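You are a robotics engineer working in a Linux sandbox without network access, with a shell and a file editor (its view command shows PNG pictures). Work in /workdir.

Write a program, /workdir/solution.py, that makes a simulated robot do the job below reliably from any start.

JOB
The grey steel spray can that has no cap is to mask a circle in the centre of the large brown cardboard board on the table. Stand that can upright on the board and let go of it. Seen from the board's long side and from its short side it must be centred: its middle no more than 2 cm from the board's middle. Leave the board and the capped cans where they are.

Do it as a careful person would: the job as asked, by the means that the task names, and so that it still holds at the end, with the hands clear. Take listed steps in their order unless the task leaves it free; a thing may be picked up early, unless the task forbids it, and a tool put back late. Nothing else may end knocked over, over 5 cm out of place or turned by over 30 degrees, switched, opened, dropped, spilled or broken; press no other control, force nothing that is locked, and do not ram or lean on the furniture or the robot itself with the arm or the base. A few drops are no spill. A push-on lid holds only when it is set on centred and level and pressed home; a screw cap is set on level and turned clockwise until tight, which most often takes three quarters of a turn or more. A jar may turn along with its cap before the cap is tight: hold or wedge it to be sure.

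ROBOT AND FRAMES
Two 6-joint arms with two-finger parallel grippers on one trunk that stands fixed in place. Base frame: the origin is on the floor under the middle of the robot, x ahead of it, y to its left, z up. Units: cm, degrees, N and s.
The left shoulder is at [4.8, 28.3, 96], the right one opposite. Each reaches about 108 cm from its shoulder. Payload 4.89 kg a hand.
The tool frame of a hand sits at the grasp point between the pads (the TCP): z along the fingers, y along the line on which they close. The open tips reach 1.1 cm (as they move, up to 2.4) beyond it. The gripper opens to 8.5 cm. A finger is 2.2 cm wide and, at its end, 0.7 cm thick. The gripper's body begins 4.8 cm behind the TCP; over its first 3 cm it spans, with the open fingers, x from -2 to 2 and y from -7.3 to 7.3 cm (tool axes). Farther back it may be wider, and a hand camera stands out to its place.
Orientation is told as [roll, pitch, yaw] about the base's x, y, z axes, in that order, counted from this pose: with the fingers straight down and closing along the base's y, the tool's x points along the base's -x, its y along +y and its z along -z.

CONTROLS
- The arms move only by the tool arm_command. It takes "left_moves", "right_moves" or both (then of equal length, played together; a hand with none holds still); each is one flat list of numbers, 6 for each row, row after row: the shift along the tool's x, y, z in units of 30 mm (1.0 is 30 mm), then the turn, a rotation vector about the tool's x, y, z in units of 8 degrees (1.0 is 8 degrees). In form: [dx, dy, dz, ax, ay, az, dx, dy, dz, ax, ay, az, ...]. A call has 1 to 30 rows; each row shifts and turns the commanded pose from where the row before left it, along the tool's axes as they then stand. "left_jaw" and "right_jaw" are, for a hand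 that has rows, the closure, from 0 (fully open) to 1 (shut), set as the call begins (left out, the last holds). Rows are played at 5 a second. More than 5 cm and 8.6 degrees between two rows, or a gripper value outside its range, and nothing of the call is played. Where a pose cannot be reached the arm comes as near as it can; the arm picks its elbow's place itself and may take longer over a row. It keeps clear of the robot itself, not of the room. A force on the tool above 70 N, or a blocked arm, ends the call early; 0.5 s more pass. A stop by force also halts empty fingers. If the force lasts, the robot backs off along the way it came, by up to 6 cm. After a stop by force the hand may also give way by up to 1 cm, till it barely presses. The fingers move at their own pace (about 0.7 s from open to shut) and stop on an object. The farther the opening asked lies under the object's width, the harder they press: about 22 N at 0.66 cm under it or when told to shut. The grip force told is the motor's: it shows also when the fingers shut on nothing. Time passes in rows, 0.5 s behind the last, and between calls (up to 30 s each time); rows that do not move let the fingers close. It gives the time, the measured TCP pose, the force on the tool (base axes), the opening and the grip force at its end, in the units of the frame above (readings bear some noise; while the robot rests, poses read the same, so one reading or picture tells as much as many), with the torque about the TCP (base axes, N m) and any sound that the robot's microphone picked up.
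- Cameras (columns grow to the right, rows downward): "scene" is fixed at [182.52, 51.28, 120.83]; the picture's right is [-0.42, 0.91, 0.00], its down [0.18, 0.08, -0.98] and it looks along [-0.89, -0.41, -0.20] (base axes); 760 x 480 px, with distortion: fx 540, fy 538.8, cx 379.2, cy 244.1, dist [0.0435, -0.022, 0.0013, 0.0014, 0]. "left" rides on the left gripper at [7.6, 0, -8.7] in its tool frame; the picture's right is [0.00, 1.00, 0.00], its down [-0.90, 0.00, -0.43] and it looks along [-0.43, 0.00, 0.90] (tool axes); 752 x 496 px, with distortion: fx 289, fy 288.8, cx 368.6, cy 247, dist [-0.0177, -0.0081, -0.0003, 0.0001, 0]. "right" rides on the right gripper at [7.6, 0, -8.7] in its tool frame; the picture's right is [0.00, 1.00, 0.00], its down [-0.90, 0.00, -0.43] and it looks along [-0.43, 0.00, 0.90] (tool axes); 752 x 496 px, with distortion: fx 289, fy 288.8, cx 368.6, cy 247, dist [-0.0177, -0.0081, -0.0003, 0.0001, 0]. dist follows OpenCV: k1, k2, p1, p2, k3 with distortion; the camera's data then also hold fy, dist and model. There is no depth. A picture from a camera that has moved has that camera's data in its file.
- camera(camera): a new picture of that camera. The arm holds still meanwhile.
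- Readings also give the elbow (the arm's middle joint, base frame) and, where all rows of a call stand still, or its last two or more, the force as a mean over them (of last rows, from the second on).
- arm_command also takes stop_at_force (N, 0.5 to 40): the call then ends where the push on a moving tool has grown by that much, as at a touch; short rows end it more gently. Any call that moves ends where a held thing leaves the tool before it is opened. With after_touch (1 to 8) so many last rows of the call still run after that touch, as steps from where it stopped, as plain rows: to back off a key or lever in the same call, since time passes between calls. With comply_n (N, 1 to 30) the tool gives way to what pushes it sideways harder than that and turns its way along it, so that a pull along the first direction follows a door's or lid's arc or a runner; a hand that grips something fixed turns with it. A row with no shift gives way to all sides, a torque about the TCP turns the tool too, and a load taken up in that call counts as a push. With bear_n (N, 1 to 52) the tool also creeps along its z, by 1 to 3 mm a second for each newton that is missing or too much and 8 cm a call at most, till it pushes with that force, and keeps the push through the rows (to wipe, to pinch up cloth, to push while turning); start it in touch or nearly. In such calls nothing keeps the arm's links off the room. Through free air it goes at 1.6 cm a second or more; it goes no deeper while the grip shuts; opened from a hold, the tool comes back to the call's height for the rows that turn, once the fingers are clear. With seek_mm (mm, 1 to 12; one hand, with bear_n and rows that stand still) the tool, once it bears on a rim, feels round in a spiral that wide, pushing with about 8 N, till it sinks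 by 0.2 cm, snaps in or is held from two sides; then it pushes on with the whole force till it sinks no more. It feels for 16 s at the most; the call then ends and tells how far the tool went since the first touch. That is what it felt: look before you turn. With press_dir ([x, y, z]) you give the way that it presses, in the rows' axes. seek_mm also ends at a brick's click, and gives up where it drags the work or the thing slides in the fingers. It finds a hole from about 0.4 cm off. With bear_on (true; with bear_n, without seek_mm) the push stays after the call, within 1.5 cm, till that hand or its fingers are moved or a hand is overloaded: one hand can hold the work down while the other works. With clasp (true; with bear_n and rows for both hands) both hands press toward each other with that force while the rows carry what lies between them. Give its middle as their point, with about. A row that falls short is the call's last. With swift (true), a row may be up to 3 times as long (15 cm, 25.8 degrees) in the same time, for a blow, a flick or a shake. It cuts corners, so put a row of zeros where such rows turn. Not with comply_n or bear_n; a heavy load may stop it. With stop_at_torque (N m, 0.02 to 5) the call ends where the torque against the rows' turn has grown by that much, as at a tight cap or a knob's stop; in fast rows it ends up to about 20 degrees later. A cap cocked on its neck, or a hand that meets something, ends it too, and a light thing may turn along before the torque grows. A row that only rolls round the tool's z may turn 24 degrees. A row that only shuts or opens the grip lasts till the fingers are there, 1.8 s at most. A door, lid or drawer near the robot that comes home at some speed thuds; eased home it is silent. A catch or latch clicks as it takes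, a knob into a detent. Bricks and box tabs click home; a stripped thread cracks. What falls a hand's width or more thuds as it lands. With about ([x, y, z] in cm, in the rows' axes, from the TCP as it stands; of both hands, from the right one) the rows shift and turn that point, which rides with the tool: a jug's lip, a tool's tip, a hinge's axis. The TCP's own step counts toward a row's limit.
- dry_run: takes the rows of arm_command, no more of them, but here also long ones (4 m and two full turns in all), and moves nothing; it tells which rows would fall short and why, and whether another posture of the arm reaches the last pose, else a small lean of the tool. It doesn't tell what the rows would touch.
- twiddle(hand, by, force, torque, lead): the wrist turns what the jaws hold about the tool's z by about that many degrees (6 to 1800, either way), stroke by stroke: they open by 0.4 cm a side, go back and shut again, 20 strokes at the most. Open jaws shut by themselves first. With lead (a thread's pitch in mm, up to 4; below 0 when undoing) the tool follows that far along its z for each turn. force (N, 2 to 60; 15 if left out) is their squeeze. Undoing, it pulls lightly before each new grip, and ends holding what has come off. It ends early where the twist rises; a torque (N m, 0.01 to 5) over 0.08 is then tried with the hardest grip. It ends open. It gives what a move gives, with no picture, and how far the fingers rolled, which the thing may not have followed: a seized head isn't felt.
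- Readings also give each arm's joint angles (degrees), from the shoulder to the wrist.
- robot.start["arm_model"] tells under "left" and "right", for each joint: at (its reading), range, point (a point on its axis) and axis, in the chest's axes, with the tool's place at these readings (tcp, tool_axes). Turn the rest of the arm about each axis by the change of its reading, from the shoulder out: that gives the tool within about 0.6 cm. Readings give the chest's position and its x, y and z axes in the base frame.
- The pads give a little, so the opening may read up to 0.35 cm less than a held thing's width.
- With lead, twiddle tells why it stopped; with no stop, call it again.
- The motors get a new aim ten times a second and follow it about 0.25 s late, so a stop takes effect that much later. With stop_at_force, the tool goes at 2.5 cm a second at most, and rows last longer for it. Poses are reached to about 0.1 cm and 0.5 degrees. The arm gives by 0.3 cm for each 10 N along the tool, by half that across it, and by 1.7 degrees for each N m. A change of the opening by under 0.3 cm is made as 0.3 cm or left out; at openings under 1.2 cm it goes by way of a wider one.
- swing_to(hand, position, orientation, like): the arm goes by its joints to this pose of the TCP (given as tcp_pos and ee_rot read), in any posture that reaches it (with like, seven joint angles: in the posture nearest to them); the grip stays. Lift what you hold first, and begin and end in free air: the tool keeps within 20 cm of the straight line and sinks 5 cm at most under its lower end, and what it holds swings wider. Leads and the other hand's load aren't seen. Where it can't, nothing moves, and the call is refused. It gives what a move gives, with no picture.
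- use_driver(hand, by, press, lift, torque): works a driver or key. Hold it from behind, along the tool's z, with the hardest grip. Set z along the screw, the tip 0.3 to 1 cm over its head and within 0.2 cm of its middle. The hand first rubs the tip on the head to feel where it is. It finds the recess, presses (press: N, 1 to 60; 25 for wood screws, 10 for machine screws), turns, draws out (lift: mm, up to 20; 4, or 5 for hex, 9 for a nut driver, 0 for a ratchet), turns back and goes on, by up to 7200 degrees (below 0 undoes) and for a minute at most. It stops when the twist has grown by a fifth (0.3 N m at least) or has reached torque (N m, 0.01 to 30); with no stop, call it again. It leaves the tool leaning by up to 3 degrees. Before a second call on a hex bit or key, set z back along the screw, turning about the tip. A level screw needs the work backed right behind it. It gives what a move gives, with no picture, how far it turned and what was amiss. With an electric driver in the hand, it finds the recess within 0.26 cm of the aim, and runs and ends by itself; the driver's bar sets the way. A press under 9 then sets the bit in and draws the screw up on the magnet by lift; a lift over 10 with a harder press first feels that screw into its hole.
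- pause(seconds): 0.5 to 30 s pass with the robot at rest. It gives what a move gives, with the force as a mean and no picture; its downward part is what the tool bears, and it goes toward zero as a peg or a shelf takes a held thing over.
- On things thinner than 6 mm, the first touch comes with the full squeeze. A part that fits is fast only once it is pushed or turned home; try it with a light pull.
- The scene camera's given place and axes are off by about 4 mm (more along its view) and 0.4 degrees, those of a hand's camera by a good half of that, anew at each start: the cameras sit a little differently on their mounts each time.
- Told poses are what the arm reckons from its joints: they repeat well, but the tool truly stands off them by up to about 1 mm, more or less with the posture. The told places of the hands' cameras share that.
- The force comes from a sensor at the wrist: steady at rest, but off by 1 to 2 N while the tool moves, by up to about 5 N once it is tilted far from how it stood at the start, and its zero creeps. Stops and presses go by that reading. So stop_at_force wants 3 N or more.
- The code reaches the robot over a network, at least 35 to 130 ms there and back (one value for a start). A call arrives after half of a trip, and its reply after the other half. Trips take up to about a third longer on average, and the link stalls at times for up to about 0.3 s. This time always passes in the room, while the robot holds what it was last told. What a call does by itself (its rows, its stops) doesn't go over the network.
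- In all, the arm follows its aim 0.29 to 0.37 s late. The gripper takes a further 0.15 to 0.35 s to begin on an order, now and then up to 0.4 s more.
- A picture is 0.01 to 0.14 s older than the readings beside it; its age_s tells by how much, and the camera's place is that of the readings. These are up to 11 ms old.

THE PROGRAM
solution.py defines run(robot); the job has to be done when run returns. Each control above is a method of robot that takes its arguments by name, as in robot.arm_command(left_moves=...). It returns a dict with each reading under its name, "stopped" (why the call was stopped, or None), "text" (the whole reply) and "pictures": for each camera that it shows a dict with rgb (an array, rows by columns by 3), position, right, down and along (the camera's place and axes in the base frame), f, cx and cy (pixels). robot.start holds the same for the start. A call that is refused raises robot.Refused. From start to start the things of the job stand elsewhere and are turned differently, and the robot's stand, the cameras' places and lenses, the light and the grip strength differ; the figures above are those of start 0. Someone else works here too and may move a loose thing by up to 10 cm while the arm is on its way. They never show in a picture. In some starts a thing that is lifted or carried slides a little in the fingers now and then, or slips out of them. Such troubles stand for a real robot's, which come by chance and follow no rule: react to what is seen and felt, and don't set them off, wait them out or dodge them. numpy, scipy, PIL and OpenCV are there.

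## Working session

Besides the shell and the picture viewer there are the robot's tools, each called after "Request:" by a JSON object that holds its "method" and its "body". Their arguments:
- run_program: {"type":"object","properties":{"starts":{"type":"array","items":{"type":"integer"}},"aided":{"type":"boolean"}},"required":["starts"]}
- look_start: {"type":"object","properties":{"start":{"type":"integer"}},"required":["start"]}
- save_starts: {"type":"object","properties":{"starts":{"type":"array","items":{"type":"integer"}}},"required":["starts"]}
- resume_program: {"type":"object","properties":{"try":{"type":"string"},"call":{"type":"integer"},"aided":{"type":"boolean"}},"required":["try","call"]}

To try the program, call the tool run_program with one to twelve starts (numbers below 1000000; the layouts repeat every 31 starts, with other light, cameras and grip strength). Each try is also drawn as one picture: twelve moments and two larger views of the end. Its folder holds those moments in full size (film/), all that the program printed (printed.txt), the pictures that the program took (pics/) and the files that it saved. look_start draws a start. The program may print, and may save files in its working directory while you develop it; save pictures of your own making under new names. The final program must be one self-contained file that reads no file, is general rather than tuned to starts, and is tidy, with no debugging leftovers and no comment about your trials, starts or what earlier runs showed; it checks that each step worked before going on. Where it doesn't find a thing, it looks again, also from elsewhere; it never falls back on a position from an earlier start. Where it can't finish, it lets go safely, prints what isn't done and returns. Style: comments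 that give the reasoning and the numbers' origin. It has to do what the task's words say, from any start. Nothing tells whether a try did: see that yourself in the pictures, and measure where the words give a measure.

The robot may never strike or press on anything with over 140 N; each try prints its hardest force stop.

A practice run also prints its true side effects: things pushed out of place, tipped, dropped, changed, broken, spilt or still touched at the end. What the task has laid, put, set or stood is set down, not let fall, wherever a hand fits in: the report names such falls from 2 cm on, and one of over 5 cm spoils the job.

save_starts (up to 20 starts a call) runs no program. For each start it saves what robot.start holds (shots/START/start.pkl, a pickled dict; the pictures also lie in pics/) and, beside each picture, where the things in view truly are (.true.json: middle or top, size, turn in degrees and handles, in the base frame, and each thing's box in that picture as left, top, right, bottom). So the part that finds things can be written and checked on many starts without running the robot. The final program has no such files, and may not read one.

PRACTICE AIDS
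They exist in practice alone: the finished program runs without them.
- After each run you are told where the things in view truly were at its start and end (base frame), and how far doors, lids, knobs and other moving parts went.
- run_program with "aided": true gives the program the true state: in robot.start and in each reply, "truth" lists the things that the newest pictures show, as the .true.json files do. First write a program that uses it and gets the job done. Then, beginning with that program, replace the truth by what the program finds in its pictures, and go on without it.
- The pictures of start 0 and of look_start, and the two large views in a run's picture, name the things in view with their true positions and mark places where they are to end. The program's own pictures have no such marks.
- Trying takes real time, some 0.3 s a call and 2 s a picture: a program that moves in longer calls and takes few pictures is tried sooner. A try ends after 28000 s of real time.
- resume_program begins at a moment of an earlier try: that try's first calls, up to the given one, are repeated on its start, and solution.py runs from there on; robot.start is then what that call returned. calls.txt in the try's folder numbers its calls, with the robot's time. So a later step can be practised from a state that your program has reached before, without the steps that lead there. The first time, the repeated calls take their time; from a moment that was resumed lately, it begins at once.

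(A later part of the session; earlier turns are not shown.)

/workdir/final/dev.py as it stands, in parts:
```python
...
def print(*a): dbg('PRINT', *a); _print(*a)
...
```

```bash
        """The best way to bring the can from foot to goal in one grip; it is as good as the
        worse of its two ends."""
        best = None
        for grip in GRIPS:
            pick, place = (self.plan_reach(end, capped, [grip]) for end in (foot, goal))
            if pick and place and (not best or min(pick.value, place.value) > best.value):
                carry = self.plan_carry(foot, goal, pick, place, capped)
                if carry:
                    best = carry._replace(value=min(pick.value, place.value))
        return best


def choose_transfer(arms, foot, board, capped):
    """The next transfer: to the board's middle, or to a relay spot where one grip would not
    reach or would leave under about 3 cm of room. The second grip is counted as 1.5 cm less."""
    direct = best_of(arm.plan_transfer(foot, board.middle, capped) for arm in arms)
    if direct and direct.value > 4:
        return direct
    plans = [direct]
    for spot in board.ground(RELAY_SPOTS):
        if abs(board.outside(spot)) > CAN_RADIUS + 1.5:   # not astride the board's edge
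            first, second = (best_of(arm.plan_transfer(a, b, capped) for arm in arms)
                             for a, b in [(foot, spot), (spot, board.middle)])
            if first and second:
                plans.append(first._replace(value=min(first.value, second.value) - 1.5))
    return best_of(plans)


def legs(transfer, board):
    """The poses at which the carried can is checked: after the lift, then every 5 cm. A can that
    had slid down would push the board by its edge, so one check comes just before the edge,
    and then one every 2 cm till the can is 1 cm over it."""
    run, done = run_lengths(transfer.way), 0.0
    while True:
        pose = np.array([np.interp(done, run, column) for column in transfer.way.T])
        yield pose
        if done >= run[-1]:
            return
        gap = board.outside(pose[:3] + transfer.pick.short * heading(pose[4])) - CAN_RADIUS
        done += 5.0 if gap < -1 else np.clip(gap - 0.5, 2.0, 5.0)


EOF
cat > d_job.py <<'EOF'
# ---------------------------------------------------------------------------------------------
# Doing the job.
# ---------------------------------------------------------------------------------------------

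# Poses about 50 above the table from which the hands' cameras see all of it. The first two
# pairs are always used, as one can may hide another from any one side; the rest where needed.
STATIONS = [{"left": (70, 4, 136, 28, -35), "right": (70, -52, 136, 26, 18)},
            {"left": (60, 28, 140, 20, -8), "right": (62, -12, 138, 25, -5)},
            {"left": (62, 48, 138, 20, 5), "right": (58, -32, 142, 15, -15)},
            {"left": (76, 30, 130, 30, -30), "right": (78, -24, 130, 25, -10)}]
# Where the idle hand waits, out of the other arm's way.
ASIDE = {"left": (58, 56, 134, 22, -35), "right": (58, -56, 134, 22, 35)}
# Asks for an opening of 5.1: the full squeeze on the can's wall, yet fingers that lose the can
# stay far from its nozzle.
GRIP_CLOSURE = 0.4
# The can's 6.9, less up to 0.35 that the pads give.
HELD_WIDTHS = (6.5, 7.1)
# After a longer slide the pads are near the end of the wall, and the can is gripped anew.
MOST_SLIDE = 1.3
# Half of the 2 cm that the job allows; the other half is left for the error of measuring.
CENTRED = 1.0
# One or two transfers do the job; the rest is for slips and for things that have been moved.
ROUNDS = 12

Table = namedtuple("Table", "board foot capped")


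class Job:
    def __init__(self, robot):
        self.robot = robot
        self.readings = robot.start
        self.arms = [Arm(robot.start, hand) for hand in HANDS]
        self.mounts = {hand: mount_error(robot.start["pictures"][hand], *self.tool(hand), self.opening(hand))
                       for hand in HANDS}

    def tool(self, hand):
        """The TCP and the tool's axes (as columns)."""
        turn = Rotation.from_euler("xyz", self.readings[hand + "_ee_rot"], degrees=True)
        return np.array(self.readings[hand + "_tcp_pos"], float), turn.as_matrix() @ FINGERS_DOWN

    def pose(self, hand):
        _, pitch, yaw = self.readings[hand + "_ee_rot"]
        return np.array([*self.readings[hand + "_tcp_pos"], -pitch, yaw])

    def opening(self, hand):
        return self.readings[hand + "_gripper_width"]

    def holds(self, hand):
        return HELD_WIDTHS[0] < self.opening(hand) < HELD_WIDTHS[1]

    def look(self, camera):
        return View(self.robot.camera(camera=camera)["pictures"][camera], self.mounts.get(camera))

    def rows(self, hand, pose, step):
        """Rows (units of 3 cm and 8 degrees) in a straight line to pose, of step cm and 6 degrees at most."""
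        tcp, axes = self.tool(hand)
        shift = pose[:3] - tcp
        turn = Rotation.from_matrix(axes.T @ tool_axes(pose)).as_rotvec(degrees=True)
        count = int(max(np.linalg.norm(shift) / step, np.linalg.norm(turn) / 6)) + 1
        turned = Rotation.from_rotvec(np.outer(np.arange(count) / count, turn), degrees=True)
        return np.column_stack([turned.inv().apply(shift @ axes) / 3, np.tile(turn / 8, (count, 1))]) / count

    def move(self, poses, step=4.0, **options):
        """Move each hand named to its pose; tells whether all got there without a stop."""
        rows = {hand: self.rows(hand, np.array(pose, float), step) for hand, pose in poses.items()}
        count = max(map(len, rows.values()))
        rows = {hand: np.pad(r, [(0, count - len(r)), (0, 0)]) for hand, r in rows.items()}
        for first in range(0, count, 30):
            moves = {hand + "_moves": r[first:first + 30].ravel().tolist() for hand, r in rows.items()}
            self.readings = self.robot.arm_command(**moves, **options)
            if self.readings["stopped"]:
                return False
        return all(np.linalg.norm(self.tool(hand)[0] - pose[:3]) < 0.6 for hand, pose in poses.items())

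    def set_jaw(self, hand, closure):
        """Five still rows and the call's last 0.5 s cover the gripper's delay and its travel."""
        self.readings = self.robot.arm_command(**{hand + "_moves": [0] * 6 * 5, hand + "_jaw": closure})

    def survey(self):
        """Find the board and the cans, from further stations for as long as one is missing."""
        views = []
        for station in STATIONS:
            self.move(station)
            views += [self.look(hand) for hand in HANDS]
            board = find_board(views) if station is not STATIONS[0] else None
            if board:
                cans = find_cans(views + [self.look("scene")], board, WORK_AREA)
                feet, capped = feet_of(cans, OPEN_CAN, 0.42), feet_of(cans, CAPPED_CAN, 0.3)
                if feet and (len(capped) >= 2 or station is STATIONS[-1]):
                    return Table(board, feet[0], capped)
        raise Setback("the can without a cap is not seen standing upright" if board else "the board is not seen")

    def cans_near(self, hand, table, reach):
        cells = np.arange(-reach, reach + 1.0)
        return find_cans([self.look(hand)], table.board, table.foot + grid(cells, cells, [0]))

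    def approach(self, transfer, table):
        """Bring the open fingers round the can, looking twice more on the way, as it may have
        been moved. Gives the transfer as planned anew from the closer look."""
        arm, hand = transfer.arm, transfer.arm.hand
        if not self.move({**ASIDE, hand: arm.lookout(table.foot)}):
            raise Setback("the hand did not get over the can")
        cans = self.cans_near(hand, table, 20)
        feet = feet_of(cans, OPEN_CAN, 0.5)
        if not feet or np.linalg.norm(feet[0] - table.foot) > 3:
            raise Setback("the can is no longer where it was seen")
        # A capped can that is clearly seen at a new place is kept clear of as well.
        moved = [foot for foot in feet_of(cans, CAPPED_CAN, 0.55)
                 if all(np.linalg.norm(foot - known) > 1.5 for known in table.capped)]
        table = Table(table.board, feet[0], table.capped + moved)
        transfer = arm.plan_transfer(table.foot, transfer.goal, table.capped)
        if not transfer or not self.move({hand: transfer.pick.hover}, step=3.0):
            raise Setback("the way to the can is not free")
        # The open fingers leave 0.8 on each side. From so near, the distance ahead is seen less well.
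        feet = feet_of(self.cans_near(hand, table, 10), OPEN_CAN, 0.3)
        ahead_and_aside = heading(transfer.pick.grip[4] + np.array([0, 90]))
        if not feet or any(abs(ahead_and_aside @ (feet[0] - table.foot)) > [1.4, 0.6]):
            raise Setback("the can is no longer in front of the fingers")
        if not self.move({hand: transfer.pick.grip}, step=1.5, stop_at_force=8):
            raise Setback("the fingers did not get round the can")
        return transfer

    def held_foot(self, hand, transfer):
        """Where the can's foot is if it has not slid since it was gripped."""
        pose = self.pose(hand)
        return pose[:3] - GRIP_HEIGHT * UP + transfer.pick.short * heading(pose[4])

    def carry(self, transfer, board):
        """Grip the can and carry it, leg by leg. It is set down at the goal, or as soon as its
        grip is in doubt."""
        hand = transfer.arm.hand
        self.set_jaw(hand, GRIP_CLOSURE)
        if not self.holds(hand):
            raise Setback("the fingers did not close on the can")
        gripped = self.look(hand), self.held_foot(hand, transfer)
        slide, weighed = 0.0, None
        try:
            for pose in legs(transfer, board):
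                arrived = self.move({hand: pose}, step=1.5)
                if not self.holds(hand):
                    raise Setback("the can slipped out of the fingers")
                seen = slide_in_hand(*gripped, self.look(hand), self.held_foot(hand, transfer))
                slide = slide if seen is None else seen
                # The can weighs 3.3 N, so a rise of 2 N tells that the table has taken it over.
                force = self.readings[hand + "_force"][2]
                if seen is None or slide > MOST_SLIDE or (weighed is not None and force > weighed + 2):
                    raise Setback("the can slid in the fingers")
                if not arrived:
                    raise Setback("the hand was stopped on its way")
                weighed = force
        finally:
            foot = self.held_foot(hand, transfer) - slide * UP
            self.lower(hand, foot[2] - board.ground(foot)[2])

    def lower(self, hand, gap):
        """Lower the can, which hangs about gap above its support, till that bears its weight
        (4 N, at under 1 cm a second). A stop more than 1 cm early is tested by a further push."""
        touch = self.pose(hand) - [0, 0, max(gap, 0), 0, 0]
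        for _ in range(3):
            if not self.holds(hand):
                return
            self.move({hand: touch - [0, 0, 1.0, 0, 0]}, step=0.15, stop_at_force=4)
            if self.pose(hand)[2] < touch[2] + 1.0:
                return

    def withdraw(self, arm):
        """Open the fingers fully, draw them up and back off the can, and rise over all cans."""
        hand = arm.hand
        for _ in range(3):
            if self.opening(hand) < 8.3:
                self.set_jaw(hand, 0)
        pose = self.pose(hand)
        rise = TABLE_Z + GRIP_HEIGHT + HOVER - pose[2]
        if rise > 1:
            self.move({hand: pose + [*(rise * (UP - 0.4 * heading(pose[4]))), 0, 0]}, step=2.0)
        self.move({hand: arm.lookout(np.array([*pose[:2], TABLE_Z]))})

    def bring_nearer(self, table):
        transfer = choose_transfer(self.arms, table.foot, table.board, table.capped)
        if not transfer:
            raise Setback("neither arm has a free way for the can")
        try:
            self.carry(self.approach(transfer, table), table.board)
        finally:
            self.withdraw(transfer.arm)


def run(robot):
    job = Job(robot)
    for rounds_left in range(ROUNDS, -1, -1):
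        try:
            table = job.survey()
            offset = table.board.offset(table.foot)
            state = "the can stands %.1f cm along and %.1f cm across from the board's middle" % tuple(offset)
            if offset.max() <= CENTRED:
                print("Done: %s." % state)
                return
            if rounds_left:
                job.bring_nearer(table)
        except (Setback, robot.Refused) as trouble:
            state = str(trouble)
            print("Looking again: %s." % state)
    print("Not done, the can is not centred on the board: %s." % state)
EOF
cat > dev.py <<'EOF'


# ---- development only: logging ----
import json, time as _time
def dbg(*a):
    with open('dbg.txt', 'a') as f: f.write(' '.join(map(str, a)) + '\n')
np.set_printoptions(precision=2, suppress=True, linewidth=200)
_T = {}; _LOG = []
class _Proxy:
    def __init__(s, r): s.r = r; s.start = r.start; s.Refused = r.Refused; s.now = r.start
    def arm_command(s, **k):
        s.now = q = s.r.arm_command(**k)
        hs = [h for h in HANDS if h + '_moves' in k]
        dbg('  cmd t=%.1f' % q['time'], {a: b for a, b in k.items() if 'moves' not in a} or '', *[(h[0], q[h + '_tcp_pos'], q[h + '_ee_rot'], 'F', q[h + '_force'], q[h + '_gripper_width'], q[h + '_grasp_force']) for h in hs], q['stopped'] or '', q.get('sound') or '')
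        return q
    def camera(s, camera):
        import sys
        q = s.r.camera(camera=camera); caps = []
        for t in q.get('truth') or []:
            if t['name'] == 'spray can cap': caps.append(t)
            else: _T[t['name']] = t
        for t in caps: _T['cap%d' % (t['yaw'] < -92)] = t
        f = sys._getframe(2)
        while f.f_code.co_name.startswith('<'): f = f.f_back
        _LOG.append(dict(stage=f.f_code.co_name, cam=camera, T=dict(_T), now={k: v for k, v in s.now.items() if k not in ('pictures', 'truth', 'text', 'arm_model')}))
        json.dump(_LOG, open('log.json', 'w'), default=lambda o: np.asarray(o).tolist())
        if 'webbing spray can' in _T: c = _T['webbing spray can']; dbg('  pic', camera, f.f_code.co_name, 'TRUE', c['centre'], c['tilt'], _T.get('cardboard backing board', {}).get('centre'), [t['centre'][:2] for k, t in _T.items() if k[:3] == 'cap'])
        return q
def _wrap(name, show):
    f = globals()[name]
    def g(*a, **k):
        t = _time.process_time(); r = f(*a, **k); dbg(name, show(r), '%.1fs' % (_time.process_time() - t)); return r
    globals()[name] = g
_wrap('find_board', lambda b: b and np.array(b))
_wrap('find_cans', lambda cs: ' '.join('%s%.2f%s' % ('O' if c.shape is OPEN_CAN else 'C', c.score, c.foot) for c in cs))
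_wrap('slide_in_hand', lambda s: s if s is None else '%.1f' % s)
_wrap('mount_error', lambda s: s)
_wrap('choose_transfer', lambda t: t and ('%.1f' % t.value, t.arm.hand, t.goal, t.pick.grip))
_run = run; _print = print
def print(*a): dbg('PRINT', *a); _print(*a)
def run(robot): _run(_Proxy(robot))
EOF
cat > build.sh <<'EOF'
#!/bin/bash
cd /workdir/final
cat a_head.py b_vision.py c_plan.py d_job.py > clean.py
if [ "$1" = dev ]; then cat clean.py dev.py > ../solution.py; else cp clean.py ../solution.py; fi
python3 -m py_compile ../solution.py && wc -l ../solution.py
EOF
chmod +x build.sh && ./build.sh dev && cd /workdir && cat > tmp/p1.py <<'EOF'
import sys,pickle,json,time,glob
sys.path.insert(0,'/workdir/final')
from clean import *
np.set_printoptions(precision=1,suppress=True,linewidth=150)
for i in range(31):
    s=pickle.load(open(f'shots/{i}/start.pkl','rb'))
    T={};caps=[]
    for f in glob.glob(f'shots/{i}/pics/*.true.json'):
        j=json.load(open(f)); j=j if isinstance(j,list) else j['things']
        for t in j:
            if t['name']=='spray can cap': T['cap%d'%(t['yaw']<-92)]=t
            else: T[t['name']]=t
    c=T['webbing spray can'];b=T['cardboard backing board']
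    bl=np.array([*T['cap0']['centre'][:2],86]) if 'cap0' in T else np.array([*T['cap1']['centre'][:2],86])-[13.5,-3.5,0]
    B=Board(*b['centre'][:2],b['yaw']); foot=np.array([*c['centre'][:2],86])
    t0=time.time(); t=choose_transfer([Arm(s,h) for h in HANDS],foot,B,[bl,bl+[13.5,-3.5,0]])
    print(i,foot[:2],B.middle[:2],t and ('%.1f'%t.value,t.arm.hand,t.goal,t.pick.grip[3:],t.pick.short,len(list(legs(t,B)))),'%.1fs'%(time.time()-t0))
EOF
python3 tmp/p1.py
```

```text
750 ../solution.pyTraceback (most recent call last):
  File "/workdir/tmp/p1.py", line 14, in <module>
    bl=np.array([*T['cap0']['centre'][:2],86]) if 'cap0' in T else np.array([*T['cap1']['centre'][:2],86])-[13.5,-3.5,0]
                                                                              ~^^^^^^^^
KeyError: 'cap1'
```

```bash
cd /workdir && python3 - <<'EOF'
import re
s=open('tmp/p1.py').read()
s=s.replace("    bl=np.array(","    if 'cap0' not in T and 'cap1' not in T: T['cap0']={'centre':[93.5,-40]}; print('  (no caps in view)')\n    bl=np.array(")
open('tmp/p1.py','w').write(s)
EOF
python3 tmp/p1.py
```

```text
  (no caps in view)
0 [110.4 -37.4] [83.6 34.9] None 4.5s
1 [ 82.5 -37.5] [82.3 26.5] ('6.3', 'right', array([82.3, 26.5, 86.4]), array([55. , -6.7]), 0.7, 16) 0.3s
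2 [ 76.2 -42.3] [101.   13.2] ('4.8', 'right', array([ 80., -16.,  86.]), array([ 55. , -11.3]), 0.7, 7) 3.0s
3 [ 79.3 -25.7] [102.9  24.2] ('6.3', 'left', array([102.9,  24.2,  86.4]), array([ 55., -35.]), 0.7, 14) 0.3s
4 [ 84.7 -27.6] [102.   12.1] ('6.2', 'left', array([102. ,  12.1,  86.4]), array([ 60. , -34.2]), 0.7, 11) 0.4s
  (no caps in view)
5 [ 71.7 -18.2] [97.5 19.7] ('6.3', 'left', array([97.5, 19.7, 86.4]), array([ 55. , -33.8]), 0.7, 12) 0.3s
6 [107.2 -22.9] [92.4 13.4] ('6.2', 'right', array([92.4, 13.4, 86.4]), array([55. ,  3.2]), 0.7, 10) 0.3s
  (no caps in view)
7 [ 88.9 -16.7] [98.5 30.9] ('6.3', 'left', array([98.5, 30.9, 86.4]), array([ 55. , -27.7]), 0.7, 12) 0.3s
  (no caps in view)
8 [77.3 -9.1] [101.8  17.6] ('6.3', 'left', array([101.8,  17.6,  86.4]), array([ 55. , -26.8]), 0.7, 10) 0.4s
  (no caps in view)
9 [ 68.3 -36.7] [94.2  8.4] ('6.3', 'left', array([94.2,  8.4, 86.4]), array([ 55., -44.]), 0.7, 13) 0.3s
10 [103.3 -21.5] [77.4 14.1] ('5.9', 'right', array([77.4, 14.1, 86.4]), array([ 55. , -20.8]), 0.7, 12) 0.3s
  (no caps in view)
11 [94.1 -8.3] [89.7 23.7] ('6.3', 'left', array([89.7, 23.7, 86.4]), array([ 55. , -22.1]), 0.7, 9) 0.4s
  (no caps in view)
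12 [ 79.8 -15.5] [78.6 32.5] ('6.3', 'left', array([78.6, 32.5, 86.4]), array([ 55. , -29.7]), 0.7, 12) 0.3s
  (no caps in view)
13 [101.8 -15. ] [94.9 17.9] ('5.2', 'right', array([94.9, 17.9, 86.4]), array([65.,  8.]), 0.7, 9) 0.4s
14 [70.  -3.3] [90.  35.6] ('6.3', 'left', array([90. , 35.6, 86.4]), array([ 55. , -25.5]), 0.7, 11) 0.3s
15 [ 73.2 -35.4] [84.7 29.7] ('6.3', 'left', array([84.7, 29.7, 86.4]), array([ 55. , -41.5]), 0.7, 16) 0.4s
  (no caps in view)
16 [ 97.1 -20.7] [90.4 22.9] ('5.6', 'right', array([90.4, 22.9, 86.4]), array([65. ,  4.9]), 0.7, 12) 0.3s
17 [ 93.  -21.4] [105.9  15.7] ('5.0', 'left', array([105.9,  15.7,  86.4]), array([ 60. , -33.9]), 0.7, 10) 0.3s
  (no caps in view)
18 [ 89.1 -19.4] [84.6 18.5] ('6.3', 'left', array([84.6, 18.5, 86.4]), array([ 55., -29.]), 0.7, 10) 0.3s
19 [ 82.3 -17.5] [100.   36.3] ('6.3', 'left', array([100. ,  36.3,  86.4]), array([ 55., -30.]), 0.7, 14) 0.3s
20 [ 71.2 -32.2] [105.7  30.2] ('6.3', 'left', array([105.7,  30.2,  86.4]), array([ 55. , -40.9]), 0.7, 17) 0.3s
21 [ 79.4 -16.9] [101.7  20.9] ('6.3', 'left', array([101.7,  20.9,  86.4]), array([ 55. , -30.6]), 0.7, 11) 0.3s
  (no caps in view)
22 [81.4 -6.8] [105.2  33.6] ('6.3', 'left', array([105.2,  33.6,  86.4]), array([ 55. , -24.3]), 0.7, 12) 0.3s
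  (no caps in view)
23 [ 74.7 -35.8] [111.   28.5] ('5.9', 'left', array([111. ,  28.5,  86.4]), array([ 65. , -41.1]), 0.7, 17) 0.3s
  (no caps in view)
24 [ 84.7 -13. ] [87.1 25.3] ('6.3', 'left', array([87.1, 25.3, 86.4]), array([ 55. , -26.9]), 0.7, 10) 0.3s
25 [ 77.  -31.4] [105.3  15.9] ('6.3', 'left', array([105.3,  15.9,  86.4]), array([ 55. , -38.4]), 0.7, 14) 0.3s
  (no caps in view)
26 [ 70.3 -26.5] [87.7 30.5] ('6.3', 'left', array([87.7, 30.5, 86.4]), array([ 55. , -38.6]), 0.7, 14) 0.3s
27 [ 89.1 -25.8] [91.4 20.8] ('5.8', 'right', array([91.4, 20.8, 86.4]), array([65. , -8.1]), 0.7, 12) 0.4s
28 [ 71.3 -24.7] [88.9 30.6] ('6.3', 'left', array([88.9, 30.6, 86.4]), array([ 55. , -37.3]), 0.7, 14) 0.3s
29 [ 76.6 -33.4] [100.4  24.4] ('6.3', 'left', array([100.4,  24.4,  86.4]), array([ 55. , -39.4]), 0.7, 15) 0.3s
30 [ 65.9 -27.6] [78.1  1. ] ('6.3', 'left', array([78.1,  1. , 86.4]), array([ 55. , -40.9]), 0.7, 9) 0.3s
```

Request:
{"method": "run_program", "body": {"starts": [0,2,13,17,23,30], "aided": true}}

```text
start 0: the program ran to its end; ended at 237 s after 147 calls; force stops 0; side effects: none; picture: runs/008_start0/film.png
truly, at the start (base frame, cm): webbing spray can middle [110.4, -37.4, 92.9], turned -124.0 degrees; cardboard backing board middle [83.6, 34.9, 86.2], turned -28.0 degrees
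truly, at the end (base frame, cm): webbing spray can middle [83.9, 35.1, 93.3], turned -40.0 degrees; cardboard backing board middle [83.6, 34.9, 86.2], turned -28.0 degrees
truly, parts that move: spray nozzle slides from 0 (shut) to 3 (open) mm: -0 at the start, -0 to -0 on the way, -0 at the end
Looking again: the can slid in the fingers.
Looking again: the can slid in the fingers.
Looking again: the can slid in the fingers.
Done: the can stands 0.2 cm along and 0.5 cm across from the board's middle.

start 2: the program ran to its end; ended at 308 s after 187 calls; force stops 0; side effects: none; picture: runs/008_start2/film.png
truly, at the start (base frame, cm): webbing spray can middle [76.2, -42.3, 92.9], turned 82.0 degrees; cardboard backing board middle [101.0, 13.2, 86.2], turned -107.0 degrees; spray nozzle middle [76.2, -42.3, 100.8], slid to -0.0 (shut 0.0, open 0.3); spray can cap middle [98.5, -45.0, 103.4], turned -80.0 degrees; black spray can middle [98.5, -45.0, 94.3], turned -80.0 degrees
truly, at the end (base frame, cm): webbing spray can middle [100.5, 13.2, 93.3], turned 126.0 degrees; cardboard backing board middle [101.0, 13.2, 86.2], turned -107.0 degrees
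truly, parts that move: spray nozzle slides from 0 (shut) to 3 (open) mm: -0 at the start, -0 to -0 on the way, -0 at the end
Looking again: the can slid in the fingers.
Looking again: the can slid in the fingers.
Looking again: the can is no longer in front of the fingers.
Looking again: the can is no longer in front of the fingers.
Looking again: the can is no longer in front of the fingers.
Looking again: the can is no longer in front of the fingers.
Looking again: the can is no longer in front of the fingers.
Looking again: the can is no longer in front of the fingers.
Done: the can stands 0.0 cm along and 0.1 cm across from the board's middle.

start 13: the program ran to its end; ended at 59 s after 43 calls; force stops 0; side effects: none; picture: runs/008_start13/film.png
truly, at the start (base frame, cm): webbing spray can middle [101.8, -15.0, 92.9], turned 88.0 degrees; cardboard backing board middle [94.9, 17.9, 86.2], turned 23.0 degrees
truly, at the end (base frame, cm): webbing spray can middle [94.7, 17.8, 93.3], turned 113.0 degrees; cardboard backing board middle [94.9, 17.9, 86.2], turned 22.0 degrees
truly, parts that move: spray nozzle slides from 0 (shut) to 3 (open) mm: -0 at the start, -0 to -0 on the way, -0 at the end
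Done: the can stands 0.2 cm along and 0.2 cm across from the board's middle.

start 17: the program ran to its end; ended at 64 s after 45 calls; force stops 0; side effects: none; picture: runs/008_start17/film.png
truly, at the start (base frame, cm): webbing spray can middle [93.0, -21.4, 92.9], turned 87.0 degrees; cardboard backing board middle [105.9, 15.7, 86.2], turned 78.0 degrees; spray can cap middle [88.5, -40.0, 103.4], turned -80.0 degrees; black spray can middle [88.5, -40.0, 94.3], turned -80.0 degrees; spray nozzle middle [93.0, -21.4, 100.8], slid to -0.0 (shut 0.0, open 0.3)
truly, at the end (base frame, cm): webbing spray can middle [105.7, 15.5, 93.3], turned 110.0 degrees; cardboard backing board middle [105.9, 15.7, 86.2], turned 78.0 degrees
truly, parts that move: spray nozzle slides from 0 (shut) to 3 (open) mm: -0 at the start, -0 to -0 on the way, -0 at the end
Done: the can stands 0.2 cm along and 0.1 cm across from the board's middle.

start 23: the program ran to its end; ended at 115 s after 79 calls; force stops 0; side effects: none; picture: runs/008_start23/film.png
truly, at the start (base frame, cm): webbing spray can middle [74.7, -35.8, 92.9], turned -35.0 degrees; cardboard backing board middle [111.0, 28.5, 86.2], turned -14.0 degrees; spray nozzle middle [74.7, -35.8, 100.8], slid to -0.0 (shut 0.0, open 0.3)
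truly, at the end (base frame, cm): webbing spray can middle [111.2, 28.7, 93.3], turned 4.0 degrees; cardboard backing board middle [111.0, 28.5, 86.2], turned -14.0 degrees
truly, parts that move: spray nozzle slides from 0 (shut) to 3 (open) mm: -0 at the start, -0 to -0 on the way, -0 at the end
Looking again: the can slid in the fingers.
Done: the can stands 0.2 cm along and 0.1 cm across from the board's middle.

start 30: the program ran to its end; ended at 63 s after 43 calls; force stops 0; side effects: none; picture: runs/008_start30/film.png
truly, at the start (base frame, cm): webbing spray can middle [65.9, -27.6, 92.9], turned 157.0 degrees; cardboard backing board middle [78.1, 1.0, 86.2], turned -170.0 degrees; spray nozzle middle [65.9, -27.6, 100.8], slid to -0.0 (shut 0.0, open 0.3); spray can cap middle [88.5, -45.0, 103.4], turned -80.0 degrees; black spray can middle [88.5, -45.0, 94.3], turned -80.0 degrees
truly, at the end (base frame, cm): webbing spray can middle [77.7, 1.0, 93.3], turned 176.0 degrees; cardboard backing board middle [78.1, 1.0, 86.2], turned -171.0 degrees; spray nozzle middle [77.7, 1.0, 101.2], slid to -0.0 (shut 0.0, open 0.3)
truly, parts that move: spray nozzle slides from 0 (shut) to 3 (open) mm: -0 at the start, -0 to -0 on the way, -0 at the end
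Done: the can stands 0.3 cm along and 0.0 cm across from the board's middle.
```

```bash
cd /workdir && grep -v '^  cmd' runs/008_start2/dbg.txt | grep -v 'pic .* survey' | cut -c1-210 | head -120
```

```text
mount_error [-0.2  -0.23 -0.1 ] 0.1s
mount_error [0.2  0.15 0.2 ] 0.1s
find_board [100.58  13.11  72.84] 0.4s
find_cans O0.63[ 76.16 -42.41  86.  ] C0.62[ 97.69 -44.68  86.  ] C0.57[110.78 -48.02  86.  ] 4.3s
choose_transfer ('4.8', 'right', array([ 80., -16.,  86.]), array([ 75.47, -42.28,  95.  ,  55.  , -11.36])) 3.1s
  pic right cans_near TRUE [76.2, -42.3, 92.9] 0 [101.0, 13.2, 86.2] [[98.5, -45.0]]
find_cans O0.77[ 76.31 -42.19  86.  ] C0.51[ 97.17 -44.69  86.  ] 0.4s
  pic right cans_near TRUE [76.2, -42.3, 92.9] 0 [101.0, 13.2, 86.2] [[98.5, -45.0], [112.0, -48.5]]
find_cans O0.79[ 76.4  -42.34  86.  ] 0.4s
  pic right carry TRUE [76.2, -42.2, 92.9] 0 [101.0, 13.2, 86.2] [[98.5, -45.0], [112.0, -48.5]]
  pic right carry TRUE [76.1, -42.1, 93.3] 0 [101.0, 13.2, 86.2] [[98.5, -45.0], [112.0, -48.5]]
slide_in_hand 3.3 0.2s
PRINT Looking again: the can slid in the fingers.
find_board [100.58  13.11  72.84] 0.3s
find_cans O0.64[ 76.03 -42.18  86.  ] C0.61[ 97.77 -44.8   86.  ] C0.56[110.76 -47.92  86.  ] 3.7s
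choose_transfer ('4.8', 'right', array([ 80., -16.,  86.]), array([ 75.35, -42.04,  95.  ,  55.  , -11.19])) 2.9s
  pic right cans_near TRUE [76.1, -42.1, 92.9] 0 [101.0, 13.2, 86.2] [[98.5, -45.0], [112.0, -48.5]]
find_cans O0.75[ 76.21 -42.08  86.  ] C0.54[ 97.01 -44.74  86.  ] 0.3s
  pic right cans_near TRUE [76.1, -42.1, 92.9] 0 [101.0, 13.2, 86.2] [[98.5, -45.0], [112.0, -48.5]]
find_cans O0.82[ 76.16 -42.09  86.  ] 0.4s
  pic right carry TRUE [76.1, -42.1, 92.9] 0 [101.0, 13.2, 86.2] [[98.5, -45.0], [112.0, -48.5]]
  pic right carry TRUE [76.1, -42.1, 96.4] 1 [101.0, 13.2, 86.2] [[98.5, -45.0], [112.0, -48.5]]
slide_in_hand -0.0 0.4s
  pic right carry TRUE [76.8, -37.0, 96.4] 0 [101.0, 13.2, 86.2] [[98.5, -45.0], [112.0, -48.5]]
slide_in_hand -0.0 0.3s
  pic right carry TRUE [77.5, -32.1, 96.3] 0 [101.0, 13.2, 86.2] [[98.5, -45.0], [112.0, -48.5]]
slide_in_hand -0.0 0.4s
  pic right carry TRUE [78.3, -27.0, 96.5] 0 [101.0, 13.2, 86.2] [[98.5, -45.0], [112.0, -48.5]]
slide_in_hand -0.0 0.4s
  pic right carry TRUE [79.0, -22.2, 96.4] 0 [101.0, 13.2, 86.2] [[98.5, -45.0], [112.0, -48.5]]
slide_in_hand -0.0 0.4s
  pic right carry TRUE [79.8, -17.1, 96.4] 0 [101.0, 13.2, 86.2] [[98.5, -45.0], [112.0, -48.5]]
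slide_in_hand 0.1 0.4s
  pic right carry TRUE [79.9, -16.0, 96.4] 0 [101.0, 13.2, 86.2] [[98.5, -45.0], [112.0, -48.5]]
slide_in_hand 0.1 0.4s
find_board [100.58  13.11  73.05] 0.3s
find_cans C0.60[ 97.87 -44.66  86.  ] O0.59[ 79.94 -16.13  86.  ] C0.57[111.02 -48.03  86.  ] 3.9s
choose_transfer ('6.3', 'left', array([100.58,  13.11,  86.4 ]), array([ 79.34, -15.78,  95.  ,  55.  , -29.99])) 0.4s
  pic left cans_near TRUE [79.8, -16.0, 92.9] 0 [101.0, 13.2, 86.2] [[98.5, -45.0], [112.0, -48.5]]
find_cans O0.81[ 79.65 -16.18  86.  ] C0.36[ 77.1  -11.06  86.  ] 0.4s
  pic left cans_near TRUE [79.8, -16.0, 92.9] 0 [101.0, 13.2, 86.2] [[98.5, -45.0], [112.0, -48.5]]
find_cans O0.71[ 79.79 -16.14  86.  ] 0.5s
  pic left carry TRUE [79.8, -16.2, 92.9] 0 [101.0, 13.2, 86.2] [[98.5, -45.0], [112.0, -48.5]]
  pic left carry TRUE [79.7, -16.3, 96.4] 0 [101.0, 13.2, 86.2] [[98.5, -45.0], [112.0, -48.5]]
slide_in_hand -0.0 0.2s
  pic left carry TRUE [82.5, -12.2, 92.9] 0 [101.0, 13.2, 86.2] [[98.5, -45.0], [112.0, -48.5]]
slide_in_hand 3.9 0.2s
PRINT Looking again: the can slid in the fingers.
find_board [100.61  13.    72.84] 0.4s
find_cans C0.61[ 97.79 -44.64  86.  ] O0.59[ 82.51 -12.29  86.  ] C0.58[111.07 -47.96  86.  ] 3.8s
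choose_transfer ('6.3', 'left', array([100.61,  13.  ,  86.4 ]), array([ 81.89, -11.97,  95.  ,  55.  , -27.15])) 0.4s
  pic left cans_near TRUE [82.5, -12.2, 92.9] 0 [101.0, 13.2, 86.2] [[98.5, -45.0], [112.0, -48.5]]
find_cans O0.81[ 82.49 -12.33  86.  ] C0.34[76.92 -9.48 86.  ] 0.4s
  pic left cans_near TRUE [82.5, -12.2, 92.9] 0 [101.0, 13.2, 86.2] [[98.5, -45.0], [112.0, -48.5]]
find_cans O0.31[ 89.54 -14.31  86.  ] 0.4s
PRINT Looking again: the can is no longer in front of the fingers.
find_board [100.58  13.11  73.05] 0.3s
find_cans C0.60[ 98.   -44.68  86.  ] O0.59[ 82.45 -12.28  86.  ] C0.57[110.75 -47.98  86.  ] 3.3s
choose_transfer ('6.3', 'left', array([100.58,  13.11,  86.4 ]), array([ 81.83, -11.96,  95.  ,  55.  , -27.17])) 0.3s
  pic left cans_near TRUE [82.5, -12.2, 92.9] 0 [101.0, 13.2, 86.2] [[98.5, -45.0], [112.0, -48.5]]
find_cans O0.82[ 82.34 -12.31  86.  ] C0.33[74.56 -8.72 86.  ] 0.3s
  pic left cans_near TRUE [82.5, -12.2, 92.9] 0 [101.0, 13.2, 86.2] [[98.5, -45.0], [112.0, -48.5]]
find_cans C0.30[75.76 -3.06 86.  ] 0.4s
PRINT Looking again: the can is no longer in front of the fingers.
find_board [100.61  13.11  73.26] 0.3s
find_cans C0.60[ 98.02 -44.62  86.  ] O0.58[ 82.55 -12.26  86.  ] C0.57[110.71 -47.87  86.  ] 3.5s
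choose_transfer ('6.3', 'left', array([100.61,  13.11,  86.4 ]), array([ 81.93, -11.94,  95.  ,  55.  , -27.13])) 0.3s
  pic left cans_near TRUE [82.5, -12.2, 92.9] 0 [101.0, 13.2, 86.2] [[98.5, -45.0], [112.0, -48.5]]
find_cans O0.81[ 82.41 -12.26  86.  ] C0.34[77.09 -9.48 86.  ] 0.3s
  pic left cans_near TRUE [82.5, -12.2, 92.9] 0 [101.0, 13.2, 86.2] [[98.5, -45.0], [112.0, -48.5]]
find_cans C0.31[75.85 -3.08 86.  ] 0.4s
PRINT Looking again: the can is no longer in front of the fingers.
find_board [100.58  13.11  73.05] 0.3s
find_cans C0.61[ 97.82 -44.69  86.  ] O0.59[ 82.38 -12.18  86.  ] C0.58[110.8 -48.   86. ] 3.2s
choose_transfer ('6.3', 'left', array([100.58,  13.11,  86.4 ]), array([ 81.75, -11.86,  95.  ,  55.  , -27.13])) 0.3s
  pic left cans_near TRUE [82.5, -12.2, 92.9] 0 [101.0, 13.2, 86.2] [[98.5, -45.0], [112.0, -48.5]]
find_cans O0.81[ 82.38 -12.33  86.  ] C0.34[76.93 -9.33 86.  ] 0.3s
  pic left cans_near TRUE [82.5, -12.2, 92.9] 0 [101.0, 13.2, 86.2] [[98.5, -45.0], [112.0, -48.5]]
find_cans C0.33[75.74 -3.18 86.  ] 0.4s
PRINT Looking again: the can is no longer in front of the fingers.
find_board [100.69  13.    73.05] 0.3s
find_cans C0.61[ 97.81 -44.71  86.  ] O0.58[ 82.49 -12.22  86.  ] C0.56[110.68 -47.83  86.  ] 3.5s
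choose_transfer ('6.3', 'left', array([100.69,  13.  ,  86.4 ]), array([ 81.87, -11.9 ,  95.  ,  55.  , -27.12])) 0.3s
  pic left cans_near TRUE [82.5, -12.2, 92.9] 0 [101.0, 13.2, 86.2] [[98.5, -45.0], [112.0, -48.5]]
find_cans O0.82[ 82.42 -12.37  86.  ] C0.34[76.57 -9.28 86.  ] 0.3s
  pic left cans_near TRUE [82.5, -12.2, 92.9] 0 [101.0, 13.2, 86.2] [[98.5, -45.0], [112.0, -48.5]]
find_cans C0.32[75.92 -3.08 86.  ] 0.4s
PRINT Looking again: the can is no longer in front of the fingers.
find_board [100.61  13.11  73.05] 0.3s
find_cans C0.60[ 97.73 -44.61  86.  ] O0.59[ 82.48 -12.29  86.  ] C0.57[110.92 -47.89  86.  ] 3.4s
choose_transfer ('6.3', 'left', array([100.61,  13.11,  86.4 ]), array([ 81.85, -11.97,  95.  ,  55.  , -27.16])) 0.3s
  pic left cans_near TRUE [82.5, -12.2, 92.9] 0 [101.0, 13.2, 86.2] [[98.5, -45.0], [112.0, -48.5]]
find_cans O0.81[ 82.48 -12.31  86.  ] C0.32[74.78 -8.69 86.  ] 0.3s
  pic left cans_near TRUE [82.5, -12.2, 92.9] 0 [101.0, 13.2, 86.2] [[98.5, -45.0], [112.0, -48.5]]
find_cans C0.32[75.94 -3.24 86.  ] 0.4s
PRINT Looking again: the can is no longer in front of the fingers.
find_board [100.58  13.11  73.05] 0.3s
find_cans C0.60[ 97.79 -44.58  86.  ] O0.58[ 82.47 -12.26  86.  ] C0.57[111.02 -47.94  86.  ] 3.4s
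choose_transfer ('6.3', 'left', array([100.58,  13.11,  86.4 ]), array([ 81.85, -11.94,  95.  ,  55.  , -27.15])) 0.3s
  pic left cans_near TRUE [82.5, -12.2, 92.9] 0 [101.0, 13.2, 86.2] [[98.5, -45.0], [112.0, -48.5]]
find_cans O0.82[ 82.48 -12.32  86.  ] C0.34[77.29 -9.54 86.  ] 0.3s
  pic left cans_near TRUE [82.5, -12.2, 92.9] 0 [101.0, 13.2, 86.2] [[98.5, -45.0], [112.0, -48.5]]
find_cans O0.75[ 82.46 -12.26  86.  ] 0.4s
  pic left carry TRUE [82.5, -12.2, 92.9] 0 [101.0, 13.2, 86.2] [[98.5, -45.0], [112.0, -48.5]]
  pic left carry TRUE [82.4, -12.2, 96.3] 1 [101.0, 13.2, 86.2] [[98.5, -45.0], [112.0, -48.5]]
slide_in_hand -0.0 0.4s
  pic left carry TRUE [83.6, -10.6, 96.4] 0 [101.0, 13.2, 86.2] [[98.5, -45.0], [112.0, -48.5]]
slide_in_hand -0.0 0.3s
  pic left carry TRUE [86.5, -6.5, 96.4] 0 [101.0, 13.2, 86.2] [[98.5, -45.0], [112.0, -48.5]]
slide_in_hand -0.0 0.3s
  pic left carry TRUE [89.5, -2.5, 95.7] 1 [101.0, 13.2, 86.2] [[98.5, -45.0], [112.0, -48.5]]
slide_in_hand 0.9 0.3s
  pic left carry TRUE [92.4, 1.8, 95.7] 0 [101.0, 13.2, 86.2] [[98.5, -45.0], [112.0, -48.5]]
slide_in_hand 0.8 0.3s
  pic left carry TRUE [95.1, 5.7, 95.8] 0 [101.0, 13.2, 86.2] [[98.5, -45.0], [112.0, -48.5]]
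slide_in_hand 0.8 0.3s
  pic left carry TRUE [98.1, 9.9, 95.7] 0 [101.0, 13.2, 86.2] [[98.5, -45.0], [112.0, -48.5]]
slide_in_hand 0.8 0.3s
  pic left carry TRUE [100.6, 13.2, 95.8] 0 [101.0, 13.2, 86.2] [[98.5, -45.0], [112.0, -48.5]]
slide_in_hand 0.8 0.3s
```

```bash
cd /workdir && grep -v '^  cmd' runs/008_start0/dbg.txt | grep -v 'pic left survey' | grep -v 'pic right survey' | cut -c1-170 | head -120
```

```text
mount_error [ 0.08 -0.08 -0.1 ] 0.1s
mount_error [-0.28  0.13  0.33] 0.1s
find_board [ 83.93  35.1  152.44] 0.4s
  pic scene survey TRUE [110.4, -37.4, 92.9] 0 [83.6, 34.9, 86.2] [[93.5, -45.0]]
find_cans O0.61[110.66 -37.4   86.  ] C0.54[ 93.17 -44.72  86.  ] C0.48[107.06 -48.55  86.  ] 4.1s
choose_transfer ('1.1', 'right', array([ 80., -16.,  86.]), array([109.97, -37.28,  95.  ,  55.  ,  -9.83])) 5.4s
  pic right cans_near TRUE [110.4, -37.4, 92.9] 0 [83.6, 34.9, 86.2] [[93.5, -45.0], [107.0, -48.5]]
find_cans O0.74[110.86 -37.75  86.  ] C0.58[ 93.63 -45.37  86.  ] C0.61[106.62 -48.52  86.  ] C0.32[121.72 -39.74  86.  ] C0.31[121.39 -47.05  86.  ] O0.30[116.67 -31.99 
  pic right cans_near TRUE [110.4, -37.4, 92.9] 0 [83.6, 34.9, 86.2] [[93.5, -45.0], [107.0, -48.5]]
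find_cans O0.45[109.86 -37.57  86.  ] C0.39[105.78 -47.16  86.  ] 0.6s
  pic right carry TRUE [110.4, -37.5, 92.9] 0 [83.6, 34.9, 86.2] [[94.3, -45.0], [107.0, -48.5]]
  pic right carry TRUE [110.7, -37.6, 92.9] 0 [83.6, 34.9, 86.2] [[93.9, -45.0], [107.0, -48.5]]
slide_in_hand 4.0 0.3s
PRINT Looking again: the can slid in the fingers.
find_board [ 83.79  35.   152.23] 0.3s
  pic scene survey TRUE [110.7, -37.5, 92.9] 0 [83.6, 34.9, 86.2] [[93.7, -45.0], [107.0, -48.5]]
find_cans O0.59[110.88 -37.52  86.  ] C0.55[ 93.39 -44.77  86.  ] C0.48[106.73 -48.56  86.  ] 3.6s
choose_transfer ('0.9', 'right', array([ 80., -16.,  86.]), array([110.2 , -37.34,  95.  ,  60.  , -14.88])) 4.9s
  pic right cans_near TRUE [110.7, -37.5, 92.9] 0 [83.6, 34.9, 86.2] [[93.7, -45.0], [107.0, -48.5]]
find_cans O0.71[111.12 -37.81  86.  ] C0.59[ 93.88 -45.37  86.  ] C0.61[106.69 -48.52  86.  ] C0.32[121.44 -40.02  86.  ] C0.37[121.2  -47.37  86.  ] 0.5s
  pic right cans_near TRUE [110.7, -37.5, 92.9] 0 [83.6, 34.9, 86.2] [[93.7, -45.0], [107.0, -48.5]]
find_cans O0.39[109.95 -37.62  86.  ] C0.38[105.25 -46.18  86.  ] 0.6s
  pic right carry TRUE [110.7, -37.5, 92.9] 0 [83.6, 34.9, 86.2] [[94.7, -45.1], [107.0, -48.5]]
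  pic right carry TRUE [110.7, -37.6, 96.5] 0 [83.6, 34.9, 86.2] [[94.7, -45.1], [107.0, -48.5]]
slide_in_hand -0.0 0.3s
  pic right carry TRUE [106.6, -34.6, 96.5] 0 [83.6, 34.9, 86.2] [[94.7, -45.1], [107.0, -48.5]]
slide_in_hand -0.0 0.4s
  pic right carry TRUE [103.6, -32.0, 92.9] 0 [83.6, 34.9, 86.2] [[94.7, -45.1], [107.0, -48.5]]
slide_in_hand 3.7 0.3s
PRINT Looking again: the can slid in the fingers.
find_board [ 83.89  35.   152.37] 0.4s
  pic scene survey TRUE [103.5, -32.0, 92.9] 0 [83.6, 34.9, 86.2] [[94.7, -45.1], [107.0, -48.5]]
find_cans O0.63[103.91 -32.07  86.  ] C0.53[ 94.33 -44.86  86.  ] C0.48[106.81 -48.55  86.  ] 4.1s
choose_transfer ('4.4', 'right', array([ 80., -16.,  86.]), array([103.29, -31.75,  95.  ,  55.  , -27.03])) 5.1s
  pic right cans_near TRUE [103.5, -32.0, 92.9] 0 [83.6, 34.9, 86.2] [[94.7, -45.1], [107.0, -48.5]]
find_cans O0.76[104.04 -32.25  86.  ] C0.64[ 94.81 -45.43  86.  ] C0.40[106.71 -48.52  86.  ] 0.4s
  pic right cans_near TRUE [103.5, -32.0, 92.9] 0 [83.6, 34.9, 86.2] [[94.7, -45.1], [107.0, -48.5]]
find_cans O0.44[103.05 -32.04  86.  ] 0.5s
  pic right carry TRUE [103.6, -31.9, 92.9] 0 [83.6, 34.9, 86.2] [[94.7, -45.1], [107.0, -48.5]]
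  pic right carry TRUE [103.8, -31.9, 96.3] 0 [83.6, 34.9, 86.2] [[94.7, -45.1], [107.0, -48.5]]
slide_in_hand -0.0 0.2s
  pic right carry TRUE [99.6, -29.2, 96.4] 0 [83.6, 34.9, 86.2] [[94.7, -45.1], [107.0, -48.5]]
slide_in_hand -0.0 0.2s
  pic right carry TRUE [95.4, -26.4, 96.5] 0 [83.6, 34.9, 86.2] [[94.7, -45.1], [107.0, -48.5]]
slide_in_hand -0.0 0.2s
  pic right carry TRUE [91.3, -23.6, 96.4] 0 [83.6, 34.9, 86.2] [[94.7, -45.1], [107.0, -48.5]]
slide_in_hand -0.0 0.4s
  pic right carry TRUE [86.9, -20.8, 96.4] 0 [83.6, 34.9, 86.2] [[94.7, -45.1], [107.0, -48.5]]
slide_in_hand -0.0 0.4s
  pic right carry TRUE [82.9, -18.1, 96.5] 1 [83.6, 34.9, 86.2] [[94.7, -45.1], [107.0, -48.5]]
slide_in_hand -0.0 0.4s
  pic right carry TRUE [79.6, -15.9, 96.3] 0 [83.6, 34.9, 86.2] [[94.7, -45.1], [107.0, -48.5]]
slide_in_hand -0.0 0.4s
find_board [ 83.79  35.1  152.37] 0.4s
  pic scene survey TRUE [79.5, -16.0, 92.9] 0 [83.6, 34.9, 86.2] [[94.7, -45.1], [107.0, -48.5]]
find_cans O0.55[ 79.86 -15.98  86.  ] C0.53[ 94.47 -44.96  86.  ] C0.48[107.07 -48.51  86.  ] 3.7s
choose_transfer ('6.3', 'left', array([83.79, 35.1 , 86.4 ]), array([ 79.25, -15.63,  95.  ,  55.  , -29.92])) 0.3s
  pic left cans_near TRUE [79.5, -16.0, 92.9] 0 [83.6, 34.9, 86.2] [[94.7, -45.1], [107.0, -48.5]]
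find_cans O0.78[ 79.75 -16.05  86.  ] 0.3s
  pic left cans_near TRUE [79.5, -16.0, 92.9] 0 [83.6, 34.9, 86.2] [[94.7, -45.1], [107.0, -48.5]]
find_cans O0.71[ 79.62 -16.01  86.  ] 0.4s
  pic left carry TRUE [79.6, -15.9, 92.9] 0 [83.6, 34.9, 86.2] [[94.7, -45.1], [107.0, -48.5]]
  pic left carry TRUE [79.7, -16.0, 93.1] 0 [83.6, 34.9, 86.2] [[94.7, -45.1], [107.0, -48.5]]
slide_in_hand 3.3 0.3s
PRINT Looking again: the can slid in the fingers.
find_board [ 83.83  35.1  152.44] 0.3s
  pic scene survey TRUE [79.7, -16.0, 92.9] 0 [83.6, 34.9, 86.2] [[94.7, -45.1], [107.0, -48.5]]
find_cans O0.56[ 80.   -15.94  86.  ] C0.54[ 94.67 -44.81  86.  ] C0.48[106.81 -48.56  86.  ] 3.2s
choose_transfer ('6.3', 'left', array([83.83, 35.1 , 86.4 ]), array([ 79.4 , -15.59,  95.  ,  55.  , -29.86])) 0.3s
  pic left cans_near TRUE [79.7, -16.0, 92.9] 0 [83.6, 34.9, 86.2] [[94.7, -45.1], [107.0, -48.5]]
find_cans O0.77[ 79.75 -16.04  86.  ] 0.3s
  pic left cans_near TRUE [79.7, -16.0, 92.9] 0 [83.6, 34.9, 86.2] [[94.7, -45.1], [107.0, -48.5]]
find_cans O0.72[ 79.79 -15.93  86.  ] 0.4s
  pic left carry TRUE [79.7, -16.1, 92.9] 0 [83.6, 34.9, 86.2] [[94.7, -45.1], [107.0, -48.5]]
  pic left carry TRUE [79.6, -16.0, 96.3] 0 [83.6, 34.9, 86.2] [[94.7, -45.1], [107.0, -48.5]]
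slide_in_hand -0.0 0.3s
  pic left carry TRUE [80.1, -11.0, 96.4] 0 [83.6, 34.9, 86.2] [[94.7, -45.1], [107.0, -48.5]]
slide_in_hand -0.0 0.3s
  pic left carry TRUE [80.4, -5.9, 96.4] 0 [83.6, 34.9, 86.2] [[94.7, -45.1], [107.0, -48.5]]
slide_in_hand -0.0 0.3s
  pic left carry TRUE [80.9, -0.9, 96.5] 0 [83.6, 34.9, 86.2] [[94.7, -45.1], [107.0, -48.5]]
slide_in_hand -0.0 0.3s
  pic left carry TRUE [81.2, 4.1, 96.4] 0 [83.6, 34.9, 86.2] [[94.7, -45.1], [107.0, -48.5]]
slide_in_hand -0.0 0.3s
  pic left carry TRUE [81.7, 9.1, 96.4] 0 [83.6, 34.9, 86.2] [[94.7, -45.1], [107.0, -48.5]]
slide_in_hand -0.0 0.3s
  pic left carry TRUE [81.8, 11.1, 96.4] 0 [83.6, 34.9, 86.2] [[94.7, -45.1], [107.0, -48.5]]
slide_in_hand -0.0 0.2s
  pic left carry TRUE [81.9, 13.2, 96.4] 0 [83.6, 34.9, 86.2] [[94.7, -45.1], [107.0, -48.5]]
slide_in_hand -0.0 0.3s
  pic left carry TRUE [82.3, 18.1, 96.4] 0 [83.6, 34.9, 86.2] [[94.7, -45.1], [107.0, -48.5]]
slide_in_hand -0.0 0.3s
  pic left carry TRUE [82.8, 23.2, 96.5] 0 [83.6, 34.9, 86.2] [[94.7, -45.1], [107.0, -48.5]]
slide_in_hand 0.1 0.4s
  pic left carry TRUE [83.2, 28.2, 96.4] 0 [83.6, 34.9, 86.2] [[94.7, -45.1], [107.0, -48.5]]
slide_in_hand 0.1 0.3s
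  pic left carry TRUE [83.6, 33.2, 95.6] 1 [83.6, 34.9, 86.2] [[94.7, -45.1], [107.0, -48.5]]
slide_in_hand 0.9 0.3s
  pic left carry TRUE [83.7, 35.2, 95.6] 1 [83.6, 34.9, 86.2] [[94.7, -45.1], [107.0, -48.5]]
slide_in_hand 0.9 0.3s
find_board [ 83.89  35.18 152.44] 0.3s
  pic scene survey TRUE [83.9, 35.1, 93.3] 0 [83.6, 34.9, 86.2] [[94.7, -45.1], [107.0, -48.5]]
find_cans O0.54[84.33 35.53 86.4 ] C0.53[ 94.44 -44.95  86.  ] C0.47[107.11 -48.46  86.  ] 3.5s
PRINT Done: the can stands 0.2 cm along and 0.5 cm across from the board's middle.
```

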